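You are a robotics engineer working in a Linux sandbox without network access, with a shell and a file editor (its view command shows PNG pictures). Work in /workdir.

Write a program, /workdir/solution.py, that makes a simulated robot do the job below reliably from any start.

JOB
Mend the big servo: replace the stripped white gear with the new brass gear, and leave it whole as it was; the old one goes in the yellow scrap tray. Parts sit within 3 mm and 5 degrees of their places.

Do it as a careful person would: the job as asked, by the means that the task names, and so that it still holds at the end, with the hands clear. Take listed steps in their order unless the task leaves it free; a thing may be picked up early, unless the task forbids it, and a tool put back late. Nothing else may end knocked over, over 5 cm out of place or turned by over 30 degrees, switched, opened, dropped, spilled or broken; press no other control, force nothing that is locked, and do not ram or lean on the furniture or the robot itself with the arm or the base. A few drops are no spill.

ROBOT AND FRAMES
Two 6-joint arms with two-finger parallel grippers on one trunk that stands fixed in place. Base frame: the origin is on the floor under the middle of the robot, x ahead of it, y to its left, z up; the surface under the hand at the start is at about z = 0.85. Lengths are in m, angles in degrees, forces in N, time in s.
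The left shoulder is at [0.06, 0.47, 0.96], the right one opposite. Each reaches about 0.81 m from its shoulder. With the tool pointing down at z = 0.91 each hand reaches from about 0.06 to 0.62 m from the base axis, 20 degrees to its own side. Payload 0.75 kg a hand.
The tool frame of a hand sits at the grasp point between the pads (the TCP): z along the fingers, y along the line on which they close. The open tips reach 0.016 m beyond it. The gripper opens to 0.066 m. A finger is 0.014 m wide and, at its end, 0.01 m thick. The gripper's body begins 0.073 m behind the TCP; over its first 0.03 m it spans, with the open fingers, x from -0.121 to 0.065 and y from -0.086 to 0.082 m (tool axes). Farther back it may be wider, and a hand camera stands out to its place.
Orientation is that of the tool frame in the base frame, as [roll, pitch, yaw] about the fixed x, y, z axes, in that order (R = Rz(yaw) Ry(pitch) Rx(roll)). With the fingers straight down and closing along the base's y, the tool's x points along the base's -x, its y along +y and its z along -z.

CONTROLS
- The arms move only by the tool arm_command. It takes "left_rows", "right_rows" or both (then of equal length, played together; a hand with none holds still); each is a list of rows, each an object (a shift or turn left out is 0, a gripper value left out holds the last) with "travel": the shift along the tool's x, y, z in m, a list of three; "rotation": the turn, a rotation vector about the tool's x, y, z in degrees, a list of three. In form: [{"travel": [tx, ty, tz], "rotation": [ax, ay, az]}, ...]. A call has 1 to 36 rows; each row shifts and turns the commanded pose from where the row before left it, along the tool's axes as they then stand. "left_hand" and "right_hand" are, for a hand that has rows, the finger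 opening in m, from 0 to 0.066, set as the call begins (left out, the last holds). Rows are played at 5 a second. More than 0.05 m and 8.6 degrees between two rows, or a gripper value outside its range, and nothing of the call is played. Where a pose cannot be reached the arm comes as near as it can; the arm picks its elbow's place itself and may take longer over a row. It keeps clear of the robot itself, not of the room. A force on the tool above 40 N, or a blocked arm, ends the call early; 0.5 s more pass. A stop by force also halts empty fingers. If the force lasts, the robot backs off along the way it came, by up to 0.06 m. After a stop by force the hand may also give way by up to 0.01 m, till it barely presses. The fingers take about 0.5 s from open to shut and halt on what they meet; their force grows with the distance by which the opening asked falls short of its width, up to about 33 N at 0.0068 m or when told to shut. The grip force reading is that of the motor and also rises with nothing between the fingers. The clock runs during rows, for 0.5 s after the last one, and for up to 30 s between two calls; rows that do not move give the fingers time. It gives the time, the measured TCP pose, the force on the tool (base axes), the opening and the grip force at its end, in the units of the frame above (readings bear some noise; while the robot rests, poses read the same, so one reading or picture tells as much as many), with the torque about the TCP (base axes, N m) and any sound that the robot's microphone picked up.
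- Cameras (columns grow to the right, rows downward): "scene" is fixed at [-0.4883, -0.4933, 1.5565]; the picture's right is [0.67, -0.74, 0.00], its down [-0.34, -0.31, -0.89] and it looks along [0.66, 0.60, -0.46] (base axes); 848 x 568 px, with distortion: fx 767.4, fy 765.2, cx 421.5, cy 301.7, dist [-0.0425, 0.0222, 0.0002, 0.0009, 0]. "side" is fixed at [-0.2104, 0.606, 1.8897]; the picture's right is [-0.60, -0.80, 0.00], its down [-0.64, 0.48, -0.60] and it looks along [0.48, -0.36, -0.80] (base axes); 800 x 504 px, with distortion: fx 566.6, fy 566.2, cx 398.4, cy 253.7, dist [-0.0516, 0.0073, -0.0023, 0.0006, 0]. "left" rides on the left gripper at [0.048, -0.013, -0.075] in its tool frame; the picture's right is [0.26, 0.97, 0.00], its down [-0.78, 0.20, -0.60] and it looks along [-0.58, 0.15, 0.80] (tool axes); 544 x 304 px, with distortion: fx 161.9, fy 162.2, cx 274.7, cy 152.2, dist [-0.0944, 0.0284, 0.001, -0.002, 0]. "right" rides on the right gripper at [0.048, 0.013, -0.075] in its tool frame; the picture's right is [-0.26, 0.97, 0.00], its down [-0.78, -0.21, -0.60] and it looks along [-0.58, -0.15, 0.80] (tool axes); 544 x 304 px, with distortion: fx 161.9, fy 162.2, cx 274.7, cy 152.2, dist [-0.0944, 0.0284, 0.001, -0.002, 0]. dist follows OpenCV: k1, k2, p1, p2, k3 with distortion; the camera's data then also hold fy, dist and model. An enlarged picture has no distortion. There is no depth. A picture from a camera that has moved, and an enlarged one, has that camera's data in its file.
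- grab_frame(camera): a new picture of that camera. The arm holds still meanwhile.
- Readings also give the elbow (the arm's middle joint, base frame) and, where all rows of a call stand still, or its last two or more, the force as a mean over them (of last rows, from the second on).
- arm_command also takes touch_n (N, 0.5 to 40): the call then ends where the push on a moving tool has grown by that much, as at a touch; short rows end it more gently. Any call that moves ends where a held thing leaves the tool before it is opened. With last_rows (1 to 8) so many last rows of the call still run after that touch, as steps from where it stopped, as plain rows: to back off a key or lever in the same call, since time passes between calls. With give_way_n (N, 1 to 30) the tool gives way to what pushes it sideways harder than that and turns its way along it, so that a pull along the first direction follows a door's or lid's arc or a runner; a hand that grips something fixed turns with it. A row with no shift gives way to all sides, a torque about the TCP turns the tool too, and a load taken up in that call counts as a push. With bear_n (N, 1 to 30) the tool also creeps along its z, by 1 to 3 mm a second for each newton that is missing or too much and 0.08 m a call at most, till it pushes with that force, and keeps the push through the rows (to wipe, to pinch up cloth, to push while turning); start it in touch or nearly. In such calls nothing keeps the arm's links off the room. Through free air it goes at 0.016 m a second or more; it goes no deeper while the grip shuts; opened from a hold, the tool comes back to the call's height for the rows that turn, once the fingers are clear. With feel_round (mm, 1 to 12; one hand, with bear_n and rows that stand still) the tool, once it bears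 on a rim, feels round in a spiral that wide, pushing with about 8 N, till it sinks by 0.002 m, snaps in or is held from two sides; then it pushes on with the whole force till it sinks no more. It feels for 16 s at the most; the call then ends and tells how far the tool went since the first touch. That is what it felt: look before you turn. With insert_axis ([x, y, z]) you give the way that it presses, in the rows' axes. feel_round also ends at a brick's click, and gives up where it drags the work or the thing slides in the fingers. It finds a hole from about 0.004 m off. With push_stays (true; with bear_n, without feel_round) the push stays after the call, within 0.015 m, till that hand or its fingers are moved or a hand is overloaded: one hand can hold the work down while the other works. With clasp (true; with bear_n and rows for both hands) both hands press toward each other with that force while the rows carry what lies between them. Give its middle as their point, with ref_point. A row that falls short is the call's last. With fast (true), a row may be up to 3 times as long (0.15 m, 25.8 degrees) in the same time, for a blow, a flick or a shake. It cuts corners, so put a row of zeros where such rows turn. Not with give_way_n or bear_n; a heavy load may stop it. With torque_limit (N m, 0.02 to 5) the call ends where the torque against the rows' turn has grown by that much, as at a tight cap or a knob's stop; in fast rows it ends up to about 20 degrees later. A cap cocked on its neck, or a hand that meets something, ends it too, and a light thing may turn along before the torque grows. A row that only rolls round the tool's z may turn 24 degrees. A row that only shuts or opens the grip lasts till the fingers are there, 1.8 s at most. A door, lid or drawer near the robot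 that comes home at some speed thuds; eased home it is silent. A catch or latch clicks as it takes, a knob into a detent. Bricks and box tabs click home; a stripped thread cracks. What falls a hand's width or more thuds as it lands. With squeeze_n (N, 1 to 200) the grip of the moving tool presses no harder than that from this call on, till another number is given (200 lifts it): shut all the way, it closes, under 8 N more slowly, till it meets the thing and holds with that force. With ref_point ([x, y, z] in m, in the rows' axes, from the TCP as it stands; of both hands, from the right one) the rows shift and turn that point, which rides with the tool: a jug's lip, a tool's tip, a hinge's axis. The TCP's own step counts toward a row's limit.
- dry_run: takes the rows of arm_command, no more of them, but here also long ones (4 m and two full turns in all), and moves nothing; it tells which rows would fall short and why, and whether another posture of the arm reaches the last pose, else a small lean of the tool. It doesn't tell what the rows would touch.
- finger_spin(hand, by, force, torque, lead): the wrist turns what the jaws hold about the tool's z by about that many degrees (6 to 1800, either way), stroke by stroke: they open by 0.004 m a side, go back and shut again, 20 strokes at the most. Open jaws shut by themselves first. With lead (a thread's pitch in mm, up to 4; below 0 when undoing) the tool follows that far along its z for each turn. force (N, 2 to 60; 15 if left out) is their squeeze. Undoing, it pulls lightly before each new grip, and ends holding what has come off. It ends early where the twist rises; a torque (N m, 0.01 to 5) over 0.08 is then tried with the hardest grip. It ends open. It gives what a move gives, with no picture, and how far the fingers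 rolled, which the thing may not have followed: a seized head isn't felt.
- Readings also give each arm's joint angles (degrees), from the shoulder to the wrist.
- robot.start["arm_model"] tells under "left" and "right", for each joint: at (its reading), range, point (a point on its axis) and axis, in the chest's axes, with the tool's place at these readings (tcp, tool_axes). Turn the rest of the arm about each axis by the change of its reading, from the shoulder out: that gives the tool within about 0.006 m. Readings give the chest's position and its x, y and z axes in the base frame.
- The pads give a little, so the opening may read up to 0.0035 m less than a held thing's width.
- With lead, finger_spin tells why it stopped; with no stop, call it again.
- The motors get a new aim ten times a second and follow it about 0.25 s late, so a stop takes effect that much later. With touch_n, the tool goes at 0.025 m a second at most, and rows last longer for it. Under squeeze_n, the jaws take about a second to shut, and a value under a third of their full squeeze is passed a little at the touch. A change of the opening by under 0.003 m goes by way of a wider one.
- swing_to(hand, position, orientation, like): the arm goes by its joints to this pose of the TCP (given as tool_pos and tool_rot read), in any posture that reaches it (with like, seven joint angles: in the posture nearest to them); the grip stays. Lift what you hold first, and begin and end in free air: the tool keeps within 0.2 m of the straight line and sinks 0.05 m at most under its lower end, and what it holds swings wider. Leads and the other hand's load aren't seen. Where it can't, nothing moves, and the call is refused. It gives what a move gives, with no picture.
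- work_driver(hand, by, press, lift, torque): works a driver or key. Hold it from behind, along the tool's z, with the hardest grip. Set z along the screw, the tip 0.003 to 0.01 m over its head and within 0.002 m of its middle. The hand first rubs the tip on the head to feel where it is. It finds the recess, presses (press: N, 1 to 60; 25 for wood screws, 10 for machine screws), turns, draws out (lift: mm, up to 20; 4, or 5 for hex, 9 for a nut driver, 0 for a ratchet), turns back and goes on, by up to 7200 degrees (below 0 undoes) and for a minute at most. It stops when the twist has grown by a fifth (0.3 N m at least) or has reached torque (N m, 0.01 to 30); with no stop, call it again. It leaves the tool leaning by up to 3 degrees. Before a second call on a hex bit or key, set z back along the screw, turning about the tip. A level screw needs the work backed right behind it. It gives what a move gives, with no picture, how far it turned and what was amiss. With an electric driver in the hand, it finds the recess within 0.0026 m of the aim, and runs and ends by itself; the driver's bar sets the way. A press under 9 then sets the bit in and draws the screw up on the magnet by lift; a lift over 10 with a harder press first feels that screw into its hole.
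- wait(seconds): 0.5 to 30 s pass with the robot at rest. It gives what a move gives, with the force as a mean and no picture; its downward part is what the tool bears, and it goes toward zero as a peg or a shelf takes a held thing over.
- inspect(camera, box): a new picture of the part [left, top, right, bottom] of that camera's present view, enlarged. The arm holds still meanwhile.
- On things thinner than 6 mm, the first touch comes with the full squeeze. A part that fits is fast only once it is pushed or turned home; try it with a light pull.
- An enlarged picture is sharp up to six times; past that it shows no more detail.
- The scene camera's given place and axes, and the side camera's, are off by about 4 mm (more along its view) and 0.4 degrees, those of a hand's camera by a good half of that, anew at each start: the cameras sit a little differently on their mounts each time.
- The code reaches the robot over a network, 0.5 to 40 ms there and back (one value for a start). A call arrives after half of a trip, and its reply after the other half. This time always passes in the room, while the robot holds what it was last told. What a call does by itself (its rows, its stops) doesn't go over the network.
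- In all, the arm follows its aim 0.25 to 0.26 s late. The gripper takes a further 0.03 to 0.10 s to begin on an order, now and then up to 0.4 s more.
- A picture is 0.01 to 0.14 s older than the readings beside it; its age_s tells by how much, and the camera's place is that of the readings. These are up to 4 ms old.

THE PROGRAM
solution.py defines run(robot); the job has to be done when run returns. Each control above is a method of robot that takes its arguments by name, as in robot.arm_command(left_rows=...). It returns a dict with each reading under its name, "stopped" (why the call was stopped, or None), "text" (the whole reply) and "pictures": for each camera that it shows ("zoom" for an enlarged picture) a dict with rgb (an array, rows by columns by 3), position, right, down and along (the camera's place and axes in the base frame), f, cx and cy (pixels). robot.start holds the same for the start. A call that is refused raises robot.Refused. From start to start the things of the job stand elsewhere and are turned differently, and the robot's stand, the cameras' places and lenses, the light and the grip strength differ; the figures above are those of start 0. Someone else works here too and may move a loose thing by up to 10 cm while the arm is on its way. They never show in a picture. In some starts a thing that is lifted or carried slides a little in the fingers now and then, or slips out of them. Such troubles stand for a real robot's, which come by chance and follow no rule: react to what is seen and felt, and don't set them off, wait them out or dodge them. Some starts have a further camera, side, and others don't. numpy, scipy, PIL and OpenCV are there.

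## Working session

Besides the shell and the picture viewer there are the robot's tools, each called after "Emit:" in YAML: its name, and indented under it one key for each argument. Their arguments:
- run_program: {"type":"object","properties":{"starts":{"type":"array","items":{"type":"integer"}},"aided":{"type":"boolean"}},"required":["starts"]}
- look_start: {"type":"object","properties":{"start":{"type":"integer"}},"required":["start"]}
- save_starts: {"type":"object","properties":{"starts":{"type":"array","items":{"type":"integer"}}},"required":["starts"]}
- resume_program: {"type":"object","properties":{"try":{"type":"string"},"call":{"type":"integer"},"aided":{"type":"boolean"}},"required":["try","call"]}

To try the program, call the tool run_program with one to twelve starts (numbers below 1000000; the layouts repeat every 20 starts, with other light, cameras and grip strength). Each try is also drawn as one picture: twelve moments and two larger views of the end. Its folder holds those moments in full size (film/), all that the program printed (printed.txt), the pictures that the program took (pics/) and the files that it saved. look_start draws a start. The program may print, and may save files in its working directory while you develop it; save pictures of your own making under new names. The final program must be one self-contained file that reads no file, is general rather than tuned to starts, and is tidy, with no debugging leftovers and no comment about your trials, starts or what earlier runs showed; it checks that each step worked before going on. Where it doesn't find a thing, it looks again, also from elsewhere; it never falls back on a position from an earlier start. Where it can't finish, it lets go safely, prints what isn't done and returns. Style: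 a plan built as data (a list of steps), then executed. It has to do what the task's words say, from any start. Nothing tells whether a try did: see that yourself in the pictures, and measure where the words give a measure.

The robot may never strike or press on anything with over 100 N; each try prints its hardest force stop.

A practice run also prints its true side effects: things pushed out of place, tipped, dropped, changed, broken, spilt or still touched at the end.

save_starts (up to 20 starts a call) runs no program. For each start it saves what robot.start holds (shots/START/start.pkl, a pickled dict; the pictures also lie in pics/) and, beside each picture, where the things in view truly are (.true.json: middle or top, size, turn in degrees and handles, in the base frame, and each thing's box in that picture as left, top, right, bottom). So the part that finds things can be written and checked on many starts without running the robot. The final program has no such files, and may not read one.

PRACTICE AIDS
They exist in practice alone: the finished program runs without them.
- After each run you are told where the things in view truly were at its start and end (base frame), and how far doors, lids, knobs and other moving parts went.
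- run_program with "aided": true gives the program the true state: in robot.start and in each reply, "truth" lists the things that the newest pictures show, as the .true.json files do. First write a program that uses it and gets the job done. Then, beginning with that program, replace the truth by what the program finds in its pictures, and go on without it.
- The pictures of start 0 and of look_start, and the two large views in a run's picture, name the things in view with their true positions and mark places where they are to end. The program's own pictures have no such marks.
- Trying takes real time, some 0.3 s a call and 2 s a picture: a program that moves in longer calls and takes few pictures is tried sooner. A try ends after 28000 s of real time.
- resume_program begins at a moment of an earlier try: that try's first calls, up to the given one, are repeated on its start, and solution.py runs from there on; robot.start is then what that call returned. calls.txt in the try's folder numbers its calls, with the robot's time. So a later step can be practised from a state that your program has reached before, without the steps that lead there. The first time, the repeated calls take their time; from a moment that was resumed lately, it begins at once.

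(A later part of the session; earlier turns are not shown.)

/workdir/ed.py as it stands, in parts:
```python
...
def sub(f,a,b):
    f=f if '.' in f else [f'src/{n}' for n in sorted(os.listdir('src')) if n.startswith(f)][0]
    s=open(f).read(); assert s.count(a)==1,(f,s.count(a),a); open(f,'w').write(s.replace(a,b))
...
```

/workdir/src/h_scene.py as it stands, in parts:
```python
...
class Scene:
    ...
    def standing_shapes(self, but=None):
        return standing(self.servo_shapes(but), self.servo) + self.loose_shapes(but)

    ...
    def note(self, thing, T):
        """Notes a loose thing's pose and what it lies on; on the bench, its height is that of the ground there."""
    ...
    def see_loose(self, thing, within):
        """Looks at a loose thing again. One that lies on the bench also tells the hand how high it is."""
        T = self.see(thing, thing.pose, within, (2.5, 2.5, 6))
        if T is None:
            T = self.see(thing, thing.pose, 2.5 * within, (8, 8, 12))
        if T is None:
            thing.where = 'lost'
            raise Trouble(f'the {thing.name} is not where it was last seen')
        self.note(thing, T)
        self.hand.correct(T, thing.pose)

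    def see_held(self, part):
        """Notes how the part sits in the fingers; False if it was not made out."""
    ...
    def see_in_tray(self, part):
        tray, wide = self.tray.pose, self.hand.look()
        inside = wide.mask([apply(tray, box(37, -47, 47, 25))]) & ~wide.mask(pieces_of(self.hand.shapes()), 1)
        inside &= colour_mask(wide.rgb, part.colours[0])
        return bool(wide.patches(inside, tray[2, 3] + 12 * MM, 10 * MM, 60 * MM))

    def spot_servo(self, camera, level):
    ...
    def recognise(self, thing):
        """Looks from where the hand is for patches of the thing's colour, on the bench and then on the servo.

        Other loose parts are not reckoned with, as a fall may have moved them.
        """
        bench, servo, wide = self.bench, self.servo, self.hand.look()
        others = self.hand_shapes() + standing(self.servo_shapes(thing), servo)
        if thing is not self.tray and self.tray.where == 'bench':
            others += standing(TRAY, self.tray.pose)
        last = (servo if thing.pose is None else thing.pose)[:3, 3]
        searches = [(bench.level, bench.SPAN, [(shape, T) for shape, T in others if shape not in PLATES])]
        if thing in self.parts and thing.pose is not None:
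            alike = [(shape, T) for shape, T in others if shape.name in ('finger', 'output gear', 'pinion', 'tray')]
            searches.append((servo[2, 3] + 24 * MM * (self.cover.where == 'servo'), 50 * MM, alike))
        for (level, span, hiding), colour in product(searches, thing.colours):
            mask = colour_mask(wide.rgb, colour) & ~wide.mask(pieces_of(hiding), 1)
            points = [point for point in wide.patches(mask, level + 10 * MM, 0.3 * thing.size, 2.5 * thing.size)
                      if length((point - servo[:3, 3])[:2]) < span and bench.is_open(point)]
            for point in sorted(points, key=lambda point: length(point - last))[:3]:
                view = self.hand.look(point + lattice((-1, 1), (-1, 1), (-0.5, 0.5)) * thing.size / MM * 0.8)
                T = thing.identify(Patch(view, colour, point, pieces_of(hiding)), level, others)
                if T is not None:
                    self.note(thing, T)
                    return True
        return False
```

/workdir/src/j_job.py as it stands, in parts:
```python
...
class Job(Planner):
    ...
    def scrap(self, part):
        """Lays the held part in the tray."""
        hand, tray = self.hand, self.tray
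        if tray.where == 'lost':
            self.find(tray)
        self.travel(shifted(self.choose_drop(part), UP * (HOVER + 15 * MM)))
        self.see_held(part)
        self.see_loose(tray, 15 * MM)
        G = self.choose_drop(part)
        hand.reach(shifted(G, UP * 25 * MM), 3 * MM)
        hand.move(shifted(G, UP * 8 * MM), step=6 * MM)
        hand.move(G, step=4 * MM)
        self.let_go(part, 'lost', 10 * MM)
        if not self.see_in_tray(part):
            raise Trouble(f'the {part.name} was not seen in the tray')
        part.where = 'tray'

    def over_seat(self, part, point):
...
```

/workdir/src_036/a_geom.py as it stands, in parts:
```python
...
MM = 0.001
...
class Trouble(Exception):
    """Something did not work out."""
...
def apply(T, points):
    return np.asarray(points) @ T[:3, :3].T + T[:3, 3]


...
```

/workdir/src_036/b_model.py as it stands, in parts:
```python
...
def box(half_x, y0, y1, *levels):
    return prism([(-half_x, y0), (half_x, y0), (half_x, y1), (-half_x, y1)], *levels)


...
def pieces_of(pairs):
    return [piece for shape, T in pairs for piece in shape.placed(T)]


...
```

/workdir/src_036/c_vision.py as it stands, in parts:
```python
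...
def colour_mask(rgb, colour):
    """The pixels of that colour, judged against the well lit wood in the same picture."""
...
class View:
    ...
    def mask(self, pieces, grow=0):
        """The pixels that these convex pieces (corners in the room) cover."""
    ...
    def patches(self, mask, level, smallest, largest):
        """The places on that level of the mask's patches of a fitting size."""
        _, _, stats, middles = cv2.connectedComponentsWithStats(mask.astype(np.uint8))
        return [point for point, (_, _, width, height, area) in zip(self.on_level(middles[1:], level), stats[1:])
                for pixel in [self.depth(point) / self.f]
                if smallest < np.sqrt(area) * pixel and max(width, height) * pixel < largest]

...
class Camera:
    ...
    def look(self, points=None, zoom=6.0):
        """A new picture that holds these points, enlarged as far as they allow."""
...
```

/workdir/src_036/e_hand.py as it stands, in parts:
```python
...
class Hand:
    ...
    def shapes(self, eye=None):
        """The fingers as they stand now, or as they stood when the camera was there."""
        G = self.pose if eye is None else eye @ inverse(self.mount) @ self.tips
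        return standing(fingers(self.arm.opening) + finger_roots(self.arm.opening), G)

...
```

```bash
cd /workdir && cat src/g_things.py src/i_choice.py; cat ed.py build.sh devdrop.py
```

```text
# ---------------------------------------------------------------- the loose things

LEANS = (-38, 48)


def landing(grip, spare):
    """How a part that is so gripped can best be stood down: quarter turns from upright, and the hand's lean."""
    across = abs(grip[2, 1]) > 0.7
    lean = lean_of(turn('y', 90 * across) @ grip[:3, :3])
    return min((turns, np.clip(wrapped(lean + by), *LEANS))
               for turns, by in ((2 * across, 0), (1, 90), (1, -90), (2, 180))
               if LEANS[0] - spare <= wrapped(lean + by) <= LEANS[1] + spare)


class Thing:
    """Something loose: its model, its colours, and the ways in which it can come to rest.

    It looks the same after a turn by its period; fits start from its `spins`, lest teeth or holes mislead them.
    Its outline also stays the same after a half turn about each of `flips`; only its holes tell those poses apart.
    It is on the 'bench', in the 'hand', in the 'tray', seated on the 'servo', 'askew' on top of it, or 'lost'.
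    """

    def __init__(self, name, shapes, colours, period, spins=(0,), tilts=(), flips='', support=0.7):
        self.name, self.shapes, self.colours, self.support = name, shapes, colours.split(), support
        self.period, self.spins, self.tilts = period, spins, tilts
        self.corners = corners_of(shapes)
        self.size = np.ptp(self.corners, axis=0).max()
        body = corners_of(shapes[:1])
        self.middle = (body.min(0) + body.max(0)) / 2
        self.flips = [pose(self.middle, turn(axis, 180)) @ pose(-self.middle) for axis in flips]
        self.where, self.pose = 'lost', None

    def lowest(self, T):
        return apply(T, self.corners)[:, 2].min()

    def resting(self, rotation, point, level):
        """Its pose when it lies on that level, so turned, with its middle over the point."""
        return pose([*(point - rotation @ self.middle)[:2], level - self.lowest(pose(rotation=rotation))], rotation)

    def rests(self):
        """For each way in which it can rest, upright first, the rotations in which it may be found."""
        yaw = 0 if self.pose is None else yaw_of(self.pose)
        return ([[turn('z', yaw + way) for way in ((0,) if len(self.spins) > 1 else range(-90, 90, 10))]]
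                + [[turn('z', way) @ turn(*tilt) for way in range(0, 360, 10)] for tilt in self.tilts])

    def locate(self, view, T, others, within, turn_sd):
        best = Fit(T)
        for spin in self.spins:
            found = locate(view, self.shapes, T @ pose(rotation=turn('z', spin)), others, within, turn_sd,
                           0.8 if len(self.spins) == 1 else 0.0)
            best = max(best, found, key=Fit.score)
            if best.good(self.support + 0.2):
                break
        return best

    def unflipped(self, view, found, others):
        """The fit, or one with the same outline whose holes match the picture clearly better."""
        flipped = [fit([view], self.shapes, found.T @ flip, others, (4, 3, 2), 2 * MM, (2, 2, 2))
                   for flip in self.flips]
        return max([found] + [other for other in flipped if other.good(self.support) and other.holes > found.holes + 8],
                   key=lambda other: other.holes)

    def identify(self, patch, level, others):
        """Its pose if it is what makes that patch, lying on that level in one of its ways; else None."""
        def match(T):
            return patch.match(apply(T, self.corners))

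        merits = {}
        for rotations in self.rests():
            guesses = [patch.centred(self.corners, self.resting(R, patch.point, level)) for R in rotations]
            for T in [T for T in sorted(guesses, key=match, reverse=True)[:4] if match(T) > 0.5]:
                rough = self.locate(patch.view, T, others, 5 * MM, (8, 8, 10))
                found = self.unflipped(patch.view, rough, others)
                if found.good(self.support) and match(found.T) > 0.7 and abs(self.lowest(found.T) - level) < 22 * MM:
                    merits[found] = found.support + match(found.T) - abs(tilt_of(rough.T) - tilt_of(T)) / 150
            if any(merit > self.support + 1.05 and found.holes > 0 for found, merit in merits.items()):
                break
        return max(merits, key=merits.get).T if merits else None


class Part(Thing):
    """A part of the servo, and how it is best gripped and fitted.

    Its way leads down to its seat, as (shift along the servo, height); its bore engages at the height `entry`.
    Its grips are listed as they differ from the best one.
    """

    def __init__(self, *thing, seat, way, entry, pinch, heading, lean, width, grips, snaps=True, **more):
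        super().__init__(*thing, **more)
        self.seat, self.entry = pose(millimetres(*seat)), entry * MM
        self.way = [millimetres(0, aside, height) for aside, height in way]
        self.pinch, self.heading, self.lean, self.width = millimetres(*pinch), heading, lean, width * MM
        self.snaps, self.in_hand, self.tried = snaps, None, []
        self.options = np.array(list(grips))
        self.grips = np.array([self.grip(*option) for option in self.options])
        self.turns = np.array([landing(grip, 5)[0] for grip in self.grips])

    def grip(self, heading=0, lean=0, along=0, across=0):
        """The hand's pose in the part's frame, for a grip that differs by so much from the best one."""
        R = turn('y', across) @ grip_rotation(self.heading + heading, self.lean + lean)
        return pose(self.pinch + millimetres(0, along, 0) + 5 * MM * R[:, 2], R)

    def grips_at(self, T):
        """The numbers of the grips that come from above when it lies at T, and those grips kept off the ground."""
        grips = T @ self.grips
        usable = np.flatnonzero((abs(grips[:, 2, 1]) < 0.45) & (abs(lean_of(grips) - np.mean(LEANS)) < 48))
        if not len(usable):
            raise Trouble(f'the {self.name} cannot be gripped as it lies')
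        grips = grips[usable]
        grips[:, 2, 3] = np.maximum(grips[:, 2, 3], self.lowest(T) + 2 * MM + 5 * MM * abs(grips[:, 2, 0]))
        return usable, inverse(T) @ grips

    def next_grips(self, T):
        """Some of the grips that bring it on furthest when it lies at T."""
        if tilt_of(T) < 20:
            return [self.grip()]
        usable, grips = self.grips_at(T)
        grips = grips[np.lexsort((abs((T @ grips)[:, 2, 1]).round(1), self.turns[usable]))]
        return grips[:4]


def servo_parts():
    leans = range(-180, 180, 10)
    as_disc = dict(pinch=(0, 0, 12), tilts=[('x', 44), ('x', 90)], flips='x',
                   grips=list(product(range(-180, 180, 12), leans, [0], [0])))
    as_gear = dict(as_disc, seat=(*PIN, 0.3), way=[(5, 48), (5, 27), (5, 23), (0, 21.5)], entry=19, snaps=False,
                   heading=90, lean=20)
    return (Part('horn', HORN, 'red', 60, (0, 15, -15, 30), seat=(*SHAFT, 26.5), way=[(0, 21.5), (0, 15), (0, 10.5)],
                 entry=8, heading=-90, lean=-10, width=30.5, **as_disc),
            Part('cover', COVER, 'dim black', 360, support=0.65, tilts=[('x', 90), ('y', 90)], flips='xyz',
                 seat=(0, 0, 0), way=[(25, 48), (0, 44), (0, 22), (0, 14.5)], entry=12, pinch=(0, -11, 17),
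                 heading=-90, lean=-10, width=37.4, grips=product((-180, 0), leans, (0, -14, 24, 38), (0, 90))),
            Part('white gear', gear('white'), 'white', 12, (0, 4, -4), support=0.45, width=24.8, **as_gear),
            Part('brass gear', gear('brass'), 'yellow', 12, (0, 4, -4), support=0.62, width=25.5, **as_gear))


# ---------------------------------------------------------------- choosing the hand's poses

OVER_SERVO = 48 * MM
OVER_BENCH = 35 * MM
HOVER = 45 * MM
SPARE = 16 * MM


def easiest(options, costs, limit=np.inf):
    best = int(np.argmin(costs))
    if costs[best] > limit:
        raise Trouble('there is no room for the hand')
    return options[best]


def lifted(poses, height):
    return np.array([shifted(T, UP * height) for T in poses])


class Planner(Scene):
    """Weighs poses and ways of the hand by the arm's reach and the room that there is."""

    def cost(self, grips, opening, known, margin=8 * MM):
        grips = np.array(grips)
        return self.hand.stretch(grips) + self.bench.crowding(grips, hand_skin(opening), known, margin)

    def rolling(self, grips):
        return abs(self.hand.arm.roll(grips) - self.hand.arm.roll(self.hand.pose))

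    def cost_on_servo(self, part, grips):
        """What these grips, given in the part's frame, would cost at its seat and on the way down to it."""
        seated = self.servo @ part.seat @ np.array(grips)
        return (self.cost(seated, part.width + SPARE, standing(MOUNT, self.servo), 3 * MM)
                + self.hand.stretch(lifted(seated, part.way[0][2])))

    def grip_will_do(self, part):
        """Whether the part can be fitted as it now sits in the fingers."""
        grip = inverse(part.in_hand)
        best, now = self.cost_on_servo(part, [part.grip(), grip])
        distance, angle = apart(grip, part.grip())
        return (now < best + 100 and abs(lean_of(grip) - part.lean) < 25 and distance < 8 * MM and angle < 60
                and abs(self.hand.arm.opening - part.width) < 3 * MM)

    def easiest_goal(self, goals, costs, opening, limit):
        """The number of the easiest of these poses, with the way there counted in."""
        rolls, totals = np.round(self.hand.arm.roll(goals) / 45), np.full(len(goals), np.inf)
        for k in sorted((np.argmin(np.where(rolls == roll, costs, np.inf)) for roll in set(rolls)), key=costs.item):
            if costs[k] < min(totals.min(), limit):
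                totals[k] = costs[k] + min(self.routes(goals[k], opening)[1]) / 10
        return easiest(range(len(goals)), totals, limit)

    def choose_grip(self, part):
        """A grip, in the part's frame, that suits both where it lies and where it is to go."""
        usable, grips = part.grips_at(part.pose)
        headings, leans, shifts, _ = part.options[usable].T
        spins = part.period * np.round(headings / part.period)
        unspun = np.array([pose(rotation=turn('z', -spin)) for spin in spins]) @ grips
        grips = part.pose @ grips
        costs = (self.cost(grips, part.width + SPARE, self.standing_shapes(part)) + (grips[:, 2, 1] / 0.04) ** 2
                 + self.hand.stretch(lifted(grips, HOVER)) + self.rolling(grips) / 40 + 100 * (shifts != 0))
        if part is self.white:
            costs += abs(lean_of(grips) - part.lean) / 2
        else:
            unfit = (self.cost_on_servo(part, unspun) + abs(leans) / 2 + abs(headings - spins) / 2
                     + 30 * (part is self.horn) * (spins != 0) + 100 * (abs(leans) > 20))
            costs += np.minimum(unfit, 150) + 400 * (part.turns[usable] - part.turns[usable].min())
        for G in part.tried:
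            if apart(G, part.pose)[0] < 25 * MM:
                costs += 60 * np.exp(8 * (np.einsum('gij,ij->g', grips[:, :3, :3], G[:3, :3]) - 3))
        best = self.easiest_goal(lifted(grips, HOVER), costs, part.width + SPARE, 1000)
        part.pose = part.pose @ pose(rotation=turn('z', spins[best]))
        return unspun[best]

    def spots(self, part, grip):
        """Bare places beside the servo where the part, so gripped, can be stood and gripped again; their costs."""
        bench, known, opening = self.bench, self.standing_shapes(), part.width + SPARE
        neighbours = [thing.pose for thing in self.things.values() if thing.where == 'bench']
        if part is self.horn and self.cover.where == 'servo':
            neighbours.append(easiest(*self.spots(self.cover, self.cover.grip())))
            known += standing(self.cover.shapes, neighbours[-1])
        rest = part.resting(grip_rotation(0, landing(grip, 10)[1]) @ grip[:3, :3].T, np.zeros(3), BENCH)
        spots = np.array([self.servo @ pose(millimetres(x, y, 0), R) @ rest
                          for heading in range(0, 360, 30) for R in [turn('z', heading)]
                          for x, y in product(range(-85, 90, 10), range(-130, 110, 10))])
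        rim = part.corners[::max(len(part.corners) // 40, 1)]
        bare = bench.at(bench.bare, carried(spots, rim)).min(1)
        fair = (bare > 4 * MM) & (self.hand.stretch(spots @ grip) < 50)
        if not fair.any():
            raise Trouble('there is no bare place on the bench')
        spots, bare = spots[fair], bare[fair]
        grips, places = spots @ grip, spots[:, :3, :3] @ part.middle + spots[:, :3, 3]
        costs = (self.cost(grips, opening, known) + self.hand.stretch(lifted(grips, HOVER)) + self.rolling(grips) / 8
                 + np.min([self.cost(spots @ then, opening, known) for then in part.next_grips(rest)], 0) / 2
                 + np.linalg.norm(places - self.servo[:3, 3], axis=1) / 0.02 + lack(bare, 20 * MM, 4 * MM)
                 + lack(places[:, 0] - bench.front, 50 * MM, 8 * MM) + lack(bench.at(bench.room, places), 0.13, 0.01))
        for T in neighbours:
            costs += lack(np.linalg.norm(places - T[:3, 3], axis=1), 90 * MM, 5 * MM)
        return spots, costs + lack(gaps(carried(spots, rim), known), 15 * MM, 1.2 * MM)

    def choose_spot(self, part):
        spots, costs = self.spots(part, inverse(part.in_hand))
        goals = lifted(spots, OVER_BENCH) @ inverse(part.in_hand)
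        return spots[self.easiest_goal(goals, costs, self.hand.arm.opening, 1000)]

    def choose_drop(self, part):
        """A pose of the hand in which the held part is just over the tray's floor."""
        tray, inward = self.tray.pose, self.hand.arm.bearing(self.tray.pose) + 180
        points = apply(part.in_hand, part.corners[::7])
        options = list(product((0, -10, 10), (0, -15, 15), (7, 12, 17), (0, -25, 25), range(20, 70, 10)))
        grips = []
        for x, y, height, heading, lean in options:
            R = grip_rotation(inward + heading, lean)
            middle = apply(tray, millimetres(x, y, 0)) - R @ points.mean(0)
            grips.append(pose([*middle[:2], tray[2, 3] + TRAY_FLOOR + height * MM - (points @ R[2]).min()], R))
        grips, known = np.array(grips), self.standing_shapes(self.tray) + standing(TRAY_WALLS, tray)
        costs = self.cost(grips, part.width + 10 * MM, known) + self.bench.crowding(grips, points, known, 10 * MM)
        costs += self.hand.stretch(lifted(grips, HOVER))
        costs += [np.hypot(x, y) / 4 + height + abs(heading) / 10 + lean / 4 for x, y, height, heading, lean in options]
        return easiest(grips, costs, 600)

    def lookouts(self, point):
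        """Poses from which the hand's camera sees the bench round that point over the fingertips; their costs."""
        options = list(product(range(105, 256, 15), (10, 20, 30, 40), (0.31, 0.27)))
        eye = apply(inverse(self.hand.pose), self.hand.eye[:3, 3])
        grips = [pose([*point[:2], self.bench.level] - R @ (eye + distance * turn('y', -18)[:, 2]), R)
                 for heading, lean, distance in options for R in [grip_rotation(heading, lean)]]
        costs = self.cost(grips, WIDE_OPEN, self.standing_shapes(), 40 * MM)
        costs += [abs(heading - 180) / 15 + lean / 5 + (0.31 - distance) / 0.01 for heading, lean, distance in options]
        return grips, costs

    def routes(self, goal, opening):
        """Some ways to a pose, and their costs: direct or raised, turning on the way, at an end or drawn in."""
        hand, part, points = self.hand, self.held, hand_skin(opening)
        if part:
            points = np.concatenate([points, apply(part.in_hand, part.corners[::max(len(part.corners) // 30, 1)])])

        def raised(G):
            lacking = self.servo[2, 3] + OVER_SERVO - apply(G, points)[:, 2].min()
            return [G, shifted(G, UP * lacking)] if lacking > MM else [G]

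        routes, costs, known, inward = [], [], self.standing_shapes(), np.array([-0.07, 0, 0.02])
        for start, end in product(raised(hand.pose), raised(goal)):
            here, there = start[:3, 3], end[:3, 3]
            for place in (None, here, there, here + inward, there + inward, here + 2 * inward):
                middle = [] if place is None else [pose(place, start[:3, :3]), pose(place, end[:3, :3])]
                stops = [hand.pose, start, *middle, end, goal]
                legs = [hand.arm.course(A, B) for A, B in zip(stops, stops[1:]) if not np.allclose(A, B)]
                route = np.array([G for leg in legs for G in leg] or [goal])
                over_edge = lack(route[:, 0, 3] - self.bench.front, 30 * MM, 5 * MM) if part else 0
                routes.append(route)
                costs.append(np.sum(hand.stretch(route) + self.bench.crowding(route, points, known, 14 * MM)
                                    + over_edge + 1))
        return routes, costs


import os; os.chdir('/workdir')
def sub(f,a,b):
    f=f if '.' in f else [f'src/{n}' for n in sorted(os.listdir('src')) if n.startswith(f)][0]
    s=open(f).read(); assert s.count(a)==1,(f,s.count(a),a); open(f,'w').write(s.replace(a,b))
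def cut(f,a,b,new):
    f=f if '.' in f else [f'src/{n}' for n in sorted(os.listdir('src')) if n.startswith(f)][0]
    s=open(f).read(); i=s.index(a); j=s.index(b,i+1) if b else len(s); open(f,'w').write(s[:i]+new+s[j:])
#!/bin/sh
# usage: build.sh [extra dev files]
cd /workdir && cat src/*.py "$@" > solution.py


# dev only: lets go of carried parts at random moments, to practise the recovery
_travel=Job.travel; _rng=[None]; _dropped={}; _dest=[None]; P_DROP={'brass gear':1.0,'horn':0.08,'white gear':0.08,'cover':0.05}
_shift=Job.shift
def _sf(self,name,dest):
    _dest[0]=(name,dest); return _shift(self,name,dest)
PLAN=[(t,_sf if s is _shift else s,a) for t,s,a in PLAN]
def _tr(self,goal,opening=None):
    if _rng[0] is None: _rng[0]=np.random.default_rng(int(self.robot.start['pictures']['scene']['rgb'].sum())%100000)
    if self.held and _dest[0] not in _dropped:
        _dropped[_dest[0]]=True
        if _rng[0].random()<P_DROP[self.held.name]:
            hand=self.hand; route=easiest(*self.routes(goal,hand.arm.opening)); k=int(np.clip(_rng[0].uniform(0,.9),0,1)*len(route))
            if k: hand.follow(route[:k])
            say('DROP',self.held.name,k,len(route),hdesc(hand.pose)); print('DROP',self.held.name,k,len(route))
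            hand.open_to(hand.arm.opening+0.008,3); hand.open_to(0,4)
            raise Trouble('dev drop')
    return _travel(self,goal,opening)
Job.travel=_tr
```

```bash
cd /workdir && python3 - <<'E'
from ed import *
sub('h_','''        tray, wide = self.tray.pose, self.hand.look()
        inside = wide.mask([apply(tray, box(37, -47, 47, 25))]) & ~wide.mask(pieces_of(self.hand.shapes()), 1)
        inside &= colour_mask(wide.rgb, part.colours[0])
        return bool(wide.patches(inside, tray[2, 3] + 12 * MM, 10 * MM, 60 * MM))
''','''        """Notes the part as lying in the tray if its colour shows there; False if it does not."""
        tray, wide = self.tray.pose, self.hand.look()
        hidden = wide.mask(pieces_of(self.hand.shapes() + self.standing_shapes(self.tray)), 1)
        inside = wide.mask([apply(tray, box(37, -47, 47, 25))]) & ~hidden & colour_mask(wide.rgb, part.colours[0])
        if wide.patches(inside, tray[2, 3] + 12 * MM, 10 * MM, 60 * MM):
            part.where = 'tray'
        return part.where == 'tray'
''')
sub('h_','''                    self.note(thing, T)
                    return True
        return False
''','''                    self.note(thing, T)
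                    return True
        return thing is self.white and self.tray.where == 'bench' and self.see_in_tray(thing)
''')
sub('h_','''patches of the thing's colour, on the bench and then on the servo.
''','''patches of the thing's colour: on the bench, on the servo, in the tray.
''')
sub('j_','''            raise Trouble(f'the {part.name} was not seen in the tray')
        part.where = 'tray'
''','''            raise Trouble(f'the {part.name} was not seen in the tray')
''')
E
awk 'length>120' src/*.py; cat devtools.py
```

```text
import pickle as _pickle, functools as _ft, traceback as _tb
np.set_printoptions(precision=1,suppress=True,linewidth=200,sign=' ',floatmode='fixed')
_n=[0]; _log=open("log.txt","a"); _J=[None]; _depth=[0]
def desc(T): return f"{T[:3,3]*1000} {np.degrees(to_rotvec(T[:3,:3]))}"
def say(*a): print(' '*_depth[0],*a,file=_log,flush=True)
def rel(T): return inverse(_J[0].servo)@T if _J[0].servo is not None else T
def hdesc(G):
    G=rel(G); h=np.degrees(np.arctan2(G[0,1],-G[1,1])); return f"{G[:3,3]*1000} h{h:.0f} l{np.degrees(np.arctan2(G[2,0],-G[2,2])):.0f}"
_locate=locate; _views=[None,0]
def locate(view,shapes,T,others,within,turn_sd=(5,5,5),enough=0.9):
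    found=_locate(view,shapes,T,others,within,np.array(turn_sd),enough); _n[0]+=1
    pack=lambda s:(s.name,s.pieces,s.tone,s.weight); tag=shapes[0].name if shapes[0].name!='wheel' else shapes[0].tone
    if tag=='block': tag='servo'
    rgb=None if _views[0] is view else cv2.imencode('.png',view.rgb.astype(np.uint8))[1]; _views[0]=view
    with open('fits.pkl','ab') as f:
        _pickle.dump(dict(n=_n[0],tag=tag,png=rgb,f=view.f,centre=view.centre,place=view.place,shapes=[pack(s) for s in shapes],prior=T,others=[(pack(s),U) for s,U in others],T=found.T,support=found.support,count=found.count,holes=found.holes,within=within,turn_sd=turn_sd),f)
    say(f'#{_n[0]} {tag} {found.support:.2f} n{found.count} h{found.holes}/s{found.spread*1000:.0f} d',desc(inverse(T)@found.T),'' if tag=='servo' else 'at '+desc(rel(found.T)))
    return found
_easiest=easiest
def easiest(options,costs,limit=np.inf):
    say(f'easiest {np.min(costs):.0f} #{np.argmin(costs)}/{len(costs)}'); return _easiest(options,costs,limit)
def _wrap(name):
    f=getattr(Job,name)
    @_ft.wraps(f)
    def g(self,*a,**k):
        _J[0]=self; arm=self.hand.arm
        say(f'> {name}',*[getattr(x,'name',hdesc(x) if getattr(x,'shape',0)==(4,4) else x) for x in a],f"t={arm.reply['t']:.0f}"); _depth[0]+=1
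        try: r=f(self,*a,**k)
        except Trouble as e: say('TROUBLE',e); raise
        finally: _depth[0]-=1
        if getattr(r,'shape',0)==(4,4): say('=',hdesc(r) if name=='choose_drop' else desc(r if name=='choose_grip' else rel(r)))
        return r
    setattr(Job,name,g)
for _m in 'spot_servo recognise find choose_grip choose_spot choose_drop travel look_over take lift let_go set_down scrap put_on engage press_home give_up take_bearings find_again find_servo survey shift withdraw'.split():
    if hasattr(Job,_m): _wrap(_m)
PLAN=[(t,getattr(Job,s.__name__),a) for t,s,a in PLAN]
_held=Job.see_held
def _sh(self,part):
    try: return _held(self,part)
    finally: say('@held',part.name,f'w{self.hand.arm.opening*1000:.1f}','grip',desc(inverse(part.grip())@inverse(part.in_hand)),'off',desc(inverse(self.servo@part.seat)@self.hand.pose@part.in_hand),'F',self.hand.arm.reply['left_wrist_force'])
Job.see_held=_sh
_push=Arm.push
def _st(self,sag):
    r=_push(self,sag)
    if r>10: say(f'push {r:.1f}')
    return r
Arm.push=_st
_follow=Arm.follow
def _fo(self,poses,learn=0.6,**k):
    z0=self.tool[2,3]
    _follow(self,poses,learn,**k)
    if self.side=='left': say('~ miss',(self.tool[:3,3]-poses[-1][:3,3])*1000,f'dz{(poses[-1][2,3]-z0)*1000:.0f} sag',np.degrees(self.sag),'w',self.ways,'F',self.reply['left_wrist_force'])
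Arm.follow=_fo
_note=Arm.note
def _nt(self,reply):
    self.reply=reply
    for line in reply['text'].split('\n'):
        if line.startswith('heard'): say('HEARD',line)
    if reply.get('stopped'): say('STOPPED',reply['stopped'])
    return _note(self,reply)
Arm.note=_nt
_seen={}
def _truth(reply):
    for t in reply.get('truth') or []:
        if 'centre' not in t: continue
        c=np.array(t['centre']); key=(c,t.get('tilt',0))
        if t['name']=='black gear cover' and 'origin' not in _seen: _seen['origin']=c-[0,0,.012]
        held=_J[0] and _J[0].held and _J[0].held.name in t['name']
        old=_seen.get(t['name'])
        if not held and 'origin' in _seen and (old is None or length(old[0]-c)>.0015 or abs(old[1]-key[1])>4):
            _seen[t['name']]=key; say('TRUE',t['name'],(c-_seen['origin'])*1000,'yaw',t.get('yaw'),'tilt',t.get('tilt'))
class _Robot:
    def __init__(s,r): s.r=r; _truth(r.start)
    def __getattr__(s,k): return getattr(s.r,k)
    def inspect(s,**k):
        reply=s.r.inspect(**k); _truth(reply); return reply
_run=run
def run(robot):
    try: _run(_Robot(robot))
    except Exception: say(_tb.format_exc()); print(_tb.format_exc()[-600:])
    if _J[0] is not None and _J[0].bench is not None: _pickle.dump(dict(bench=_J[0].bench.__dict__,servo=_J[0].servo),open('bench.pkl','wb'))
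```

```bash
cd /workdir && sed -i "s/'white gear':0.08/'white gear':1.0/; s/'brass gear':1.0/'brass gear':0.7/" devdrop.py && ./build.sh devtools.py devdrop.py && python3 -c "import ast;ast.parse(open('solution.py').read())"
```

```text
(no output)
```

Emit:
run_program:
  starts: [213,206,171,193,165,212]
  aided: true

```text
start 213: the program ran to its end; ended at 665 s after 387 calls; force stops 0; side effects: none; picture: runs/037_start213/film.png
truly, at the start (base frame, m): new brass gear middle [0.431, -0.05, 0.858], turned 19.0 degrees; black gear cover middle [0.455, 0.08, 0.912], turned -90.0 degrees; red servo horn middle [0.455, 0.061, 0.934], turned -90.0 degrees; scrap tray top [0.445, -0.15, 0.854], turned -90.0 degrees; yellow scrap tray middle [0.445, -0.15, 0.862], turned -90.0 degrees; aa battery middle [0.52, -0.34, 0.857], turned -77.0 degrees; big servo leaflet middle [0.47, 0.472, 0.983], turned -90.0 degrees
truly, at the end (base frame, m): new brass gear middle [0.455, 0.081, 0.908], turned -17.0 degrees; black gear cover middle [0.455, 0.08, 0.912], turned -90.0 degrees; red servo horn middle [0.455, 0.061, 0.934], turned -89.0 degrees; stripped white gear middle [0.449, -0.155, 0.867], turned -148.0 degrees; scrap tray top [0.446, -0.149, 0.854], turned -90.0 degrees; yellow scrap tray middle [0.446, -0.149, 0.862], turned -90.0 degrees; wire cutters middle [0.703, 0.052, 0.855], turned -21.0 degrees; wire cutters handle middle [0.702, 0.084, 0.856], turned to -0.0 degrees (shut 0.0, open 22.0); aa battery middle [0.52, -0.34, 0.857], turned -77.0 degrees; big servo leaflet middle [0.47, 0.472, 0.983], turned -90.0 degrees
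truly, parts that move: wire cutters handle turns from 0 (shut) to 22 (open) degrees: -0 at the start, -0 to -0 on the way, -0 at the end
DROP white gear 7 12
Trying again: dev drop.
Trying again: the servo was not made out.
Trying again: something is in the way of the hand.
Trying again: something is in the way of the hand.
Trying again: something is in the way of the hand.
Trying again: something is in the way of the hand.
Trying again: something is in the way of the hand.
Trying again: the cover is not where it was last seen.
Trying again: the cover is not where it was last seen.
The servo is mended.

start 206: the program ran to its end; ended at 2039 s after 541 calls; force stops 0; side effects: none; picture: runs/037_start206/film.png
truly, at the start (base frame, m): new brass gear middle [0.431, 0.279, 0.858], turned 177.0 degrees; black gear cover middle [0.355, 0.18, 0.912], turned -90.0 degrees; red servo horn middle [0.355, 0.161, 0.934], turned -90.0 degrees; scrap tray top [0.345, -0.05, 0.854], turned -90.0 degrees; big servo leaflet middle [0.399, 0.57, 0.983], turned -90.0 degrees; wire cutters handle middle [0.602, 0.184, 0.856], turned to -0.0 degrees (shut 0.0, open 22.0); wire cutters middle [0.603, 0.152, 0.855], turned -21.0 degrees; aa battery middle [0.42, -0.24, 0.857], turned -77.0 degrees; camera tripod middle [0.755, 0.162, 1.115], turned -39.0 degrees; yellow scrap tray middle [0.345, -0.05, 0.862], turned -90.0 degrees
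truly, at the end (base frame, m): new brass gear middle [0.355, 0.181, 0.908], turned -18.0 degrees; black gear cover middle [0.355, 0.18, 0.912], turned -90.0 degrees; red servo horn middle [0.355, 0.161, 0.934], turned -90.0 degrees; stripped white gear middle [0.344, -0.049, 0.862], turned 46.0 degrees; scrap tray top [0.345, -0.05, 0.854], turned -90.0 degrees; yellow scrap tray middle [0.345, -0.05, 0.862], turned -90.0 degrees; wire cutters middle [0.603, 0.152, 0.855], turned -21.0 degrees; wire cutters handle middle [0.602, 0.184, 0.856], turned to -0.0 degrees (shut 0.0, open 22.0); aa battery middle [0.42, -0.24, 0.857], turned -77.0 degrees; big servo leaflet middle [0.399, 0.57, 0.983], turned -90.0 degrees
truly, parts that move: wire cutters handle turns from 0 (shut) to 22 (open) degrees: -0 at the start, -0 to -0 on the way, -0 at the end
DROP white gear 2 16
Trying again: dev drop.
Trying again: no grip was found for the white gear.
Trying again: no grip was found for the white gear.
Trying again: no grip was found for the white gear.
Trying again: no grip was found for the white gear.
Trying again: no grip was found for the white gear.
Trying again: no grip was found for the white gear.
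Trying again: no grip was found for the white gear.
Trying again: no grip was found for the white gear.
Trying again: no grip was found for the white gear.
Trying again: no grip was found for the white gear.
Trying again: no grip was found for the white gear.
Trying again: no grip was found for the white gear.
Trying again: no grip was found for the white gear.
Trying again: no grip was found for the white gear.
Trying again: no grip was found for the white gear.
Trying again: no grip was found for the white gear.
Trying again: no grip was found for the white gear.
Trying again: the brass gear has left the fingers.
The servo is mended.

start 171: the program ran to its end; ended at 350 s after 217 calls; force stops 0; side effects: gear stripped was dropped, not set down; picture: runs/037_start171/film.png
truly, at the start (base frame, m): new brass gear middle [0.493, 0.25, 0.858], turned 109.0 degrees; black gear cover middle [0.405, 0.18, 0.912], turned -90.0 degrees; red servo horn middle [0.405, 0.161, 0.934], turned -90.0 degrees; scrap tray top [0.395, -0.05, 0.854], turned -90.0 degrees; yellow scrap tray middle [0.395, -0.05, 0.862], turned -90.0 degrees; aa battery middle [0.47, -0.24, 0.857], turned -77.0 degrees; big servo leaflet middle [0.437, 0.567, 0.983], turned -92.0 degrees
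truly, at the end (base frame, m): new brass gear middle [0.493, 0.25, 0.858], turned 109.0 degrees; black gear cover middle [0.422, 0.053, 0.862], turned -121.0 degrees; red servo horn middle [0.34, 0.075, 0.858], turned -91.0 degrees; scrap tray top [0.395, -0.05, 0.854], turned -90.0 degrees; yellow scrap tray middle [0.395, -0.05, 0.862], turned -90.0 degrees; wire cutters middle [0.653, 0.152, 0.855], turned -21.0 degrees; wire cutters handle middle [0.652, 0.184, 0.856], turned to -0.0 degrees (shut 0.0, open 22.0); big servo leaflet middle [0.44, 0.57, 0.983], turned -85.0 degrees; aa battery middle [0.47, -0.24, 0.857], turned -77.0 degrees; camera tripod middle [0.805, 0.162, 1.115], turned -39.0 degrees
truly, parts that move: wire cutters handle turns from 0 (shut) to 22 (open) degrees: -0 at the start, -0 to -0 on the way, -0 at the end; tripod pan head turns from -180 (shut) to 180 (open) degrees: -0 at the start, -0 to -0 on the way, -0 at the end
Trying again: the servo was not made out.
DROP white gear 10 23
Trying again: dev drop.
Trying again: there is no room for the hand.
Stopped: the white gear was not found. Not done: put the white gear in the scrap tray; fit the brass gear; put the cover back; put the horn back; take the hand away.

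start 193: the program ran to its end; ended at 430 s after 315 calls; force stops 0; side effects: none; picture: runs/037_start193/film.png
truly, at the start (base frame, m): new brass gear middle [0.431, -0.05, 0.858], turned 19.0 degrees; black gear cover middle [0.455, 0.08, 0.912], turned -90.0 degrees; red servo horn middle [0.455, 0.061, 0.934], turned -90.0 degrees; scrap tray top [0.445, -0.15, 0.854], turned -90.0 degrees; yellow scrap tray middle [0.445, -0.15, 0.862], turned -90.0 degrees; big servo leaflet middle [0.47, 0.472, 0.983], turned -90.0 degrees; aa battery middle [0.52, -0.34, 0.857], turned -77.0 degrees
truly, at the end (base frame, m): new brass gear middle [0.455, 0.081, 0.908], turned -17.0 degrees; black gear cover middle [0.455, 0.08, 0.912], turned -90.0 degrees; red servo horn middle [0.455, 0.061, 0.934], turned -89.0 degrees; stripped white gear middle [0.446, -0.131, 0.862], turned -24.0 degrees; scrap tray top [0.445, -0.15, 0.854], turned -90.0 degrees; yellow scrap tray middle [0.445, -0.15, 0.862], turned -90.0 degrees; wire cutters middle [0.703, 0.052, 0.855], turned -21.0 degrees; wire cutters handle middle [0.702, 0.084, 0.856], turned to -0.0 degrees (shut 0.0, open 22.0); aa battery middle [0.52, -0.34, 0.857], turned -77.0 degrees; big servo leaflet middle [0.47, 0.472, 0.983], turned -90.0 degrees
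truly, parts that move: wire cutters handle turns from 0 (shut) to 22 (open) degrees: -0 at the start, -0 to -0 on the way, -0 at the end
DROP horn 9 11
Trying again: dev drop.
DROP white gear 9 12
Trying again: dev drop.
DROP brass gear 7 17
Trying again: dev drop.
The servo is mended.

start 165: the program ran to its end; ended at 474 s after 326 calls; force stops 0; side effects: gear stripped was dropped, not set down; picture: runs/037_start165/film.png
truly, at the start (base frame, m): new brass gear middle [0.391, 0.289, 0.858], turned 157.0 degrees; black gear cover middle [0.455, 0.23, 0.912], turned -90.0 degrees; red servo horn middle [0.455, 0.211, 0.934], turned -90.0 degrees; scrap tray top [0.445, 0.0, 0.854], turned -90.0 degrees; big servo leaflet middle [0.489, 0.611, 0.983], turned -93.0 degrees; yellow scrap tray middle [0.445, 0.0, 0.862], turned -90.0 degrees
truly, at the end (base frame, m): new brass gear middle [0.391, 0.289, 0.858], turned 157.0 degrees; black gear cover middle [0.481, 0.099, 0.862], turned -90.0 degrees; red servo horn middle [0.39, 0.13, 0.858], turned -91.0 degrees; scrap tray top [0.445, 0.0, 0.854], turned -90.0 degrees; yellow scrap tray middle [0.445, 0.0, 0.862], turned -90.0 degrees; wire cutters middle [0.703, 0.202, 0.855], turned -21.0 degrees; wire cutters handle middle [0.702, 0.234, 0.856], turned to -0.0 degrees (shut 0.0, open 22.0); big servo leaflet middle [0.483, 0.633, 0.983], turned -89.0 degrees; camera tripod middle [0.855, 0.212, 1.115], turned -39.0 degrees
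truly, parts that move: wire cutters handle turns from 0 (shut) to 22 (open) degrees: -0 at the start, -0 to -0 on the way, -0 at the end
DROP white gear 0 15
Trying again: dev drop.
Trying again: the white gear is not where it was last seen.
Trying again: the white gear is not where it was last seen.
Stopped: the white gear was not found. Not done: put the white gear in the scrap tray; fit the brass gear; put the cover back; put the horn back; take the hand away.

start 212: the program ran to its end; ended at 917 s after 487 calls; force stops 1, the hardest at 40 N; side effects: none; picture: runs/037_start212/film.png
truly, at the start (base frame, m): new brass gear middle [0.437, 0.159, 0.858], turned 131.0 degrees; black gear cover middle [0.355, 0.13, 0.912], turned -90.0 degrees; red servo horn middle [0.355, 0.111, 0.934], turned -90.0 degrees; scrap tray top [0.345, -0.1, 0.854], turned -90.0 degrees; yellow scrap tray middle [0.345, -0.1, 0.862], turned -90.0 degrees; big servo leaflet middle [0.374, 0.494, 0.983], turned -93.0 degrees; aa battery middle [0.42, -0.29, 0.857], turned -77.0 degrees; wire cutters middle [0.603, 0.102, 0.855], turned -21.0 degrees; wire cutters handle middle [0.602, 0.134, 0.856], turned to -0.0 degrees (shut 0.0, open 22.0); camera tripod middle [0.755, 0.112, 1.115], turned -39.0 degrees
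truly, at the end (base frame, m): new brass gear middle [0.355, 0.131, 0.908], turned -162.0 degrees; black gear cover middle [0.355, 0.13, 0.912], turned -90.0 degrees; red servo horn middle [0.355, 0.111, 0.934], turned 90.0 degrees; stripped white gear middle [0.341, -0.084, 0.863], turned -7.0 degrees; scrap tray top [0.345, -0.101, 0.854], turned -90.0 degrees; yellow scrap tray middle [0.345, -0.101, 0.862], turned -90.0 degrees; aa battery middle [0.42, -0.29, 0.857], turned -77.0 degrees; wire cutters middle [0.603, 0.102, 0.855], turned -21.0 degrees; big servo leaflet middle [0.374, 0.494, 0.983], turned -93.0 degrees; wire cutters handle middle [0.602, 0.134, 0.856], turned to -0.0 degrees (shut 0.0, open 22.0); camera tripod middle [0.755, 0.112, 1.115], turned -39.0 degrees
truly, parts that move: wire cutters handle turns from 0 (shut) to 22 (open) degrees: -0 at the start, -0 to -0 on the way, -0 at the end
DROP horn 2 10
Trying again: dev drop.
DROP white gear 4 23
Trying again: dev drop.
Trying again: the white gear is not where it was last seen.
Trying again: the white gear is not where it was last seen.
Trying again: the left arm stopped: stopped in row 2 (left hand): the force on the tool passed its limit at 40 N (the readings are from after the stop); the commanded pose is now the measured one.
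Trying again: the white gear is not where it was last seen.
Trying again: the white gear is not where it was last seen.
Trying again: no grip was found for the white gear.
Trying again: the white gear is not where it was last seen.
Trying again: the white gear is not where it was last seen.
Trying again: the white gear is not where it was last seen.
DROP brass gear 6 18
Trying again: dev drop.
The horn cannot be fitted as it is held; setting it down for a new grip.
The horn cannot be fitted as it is held; setting it down for a new grip.
The servo is mended.
```

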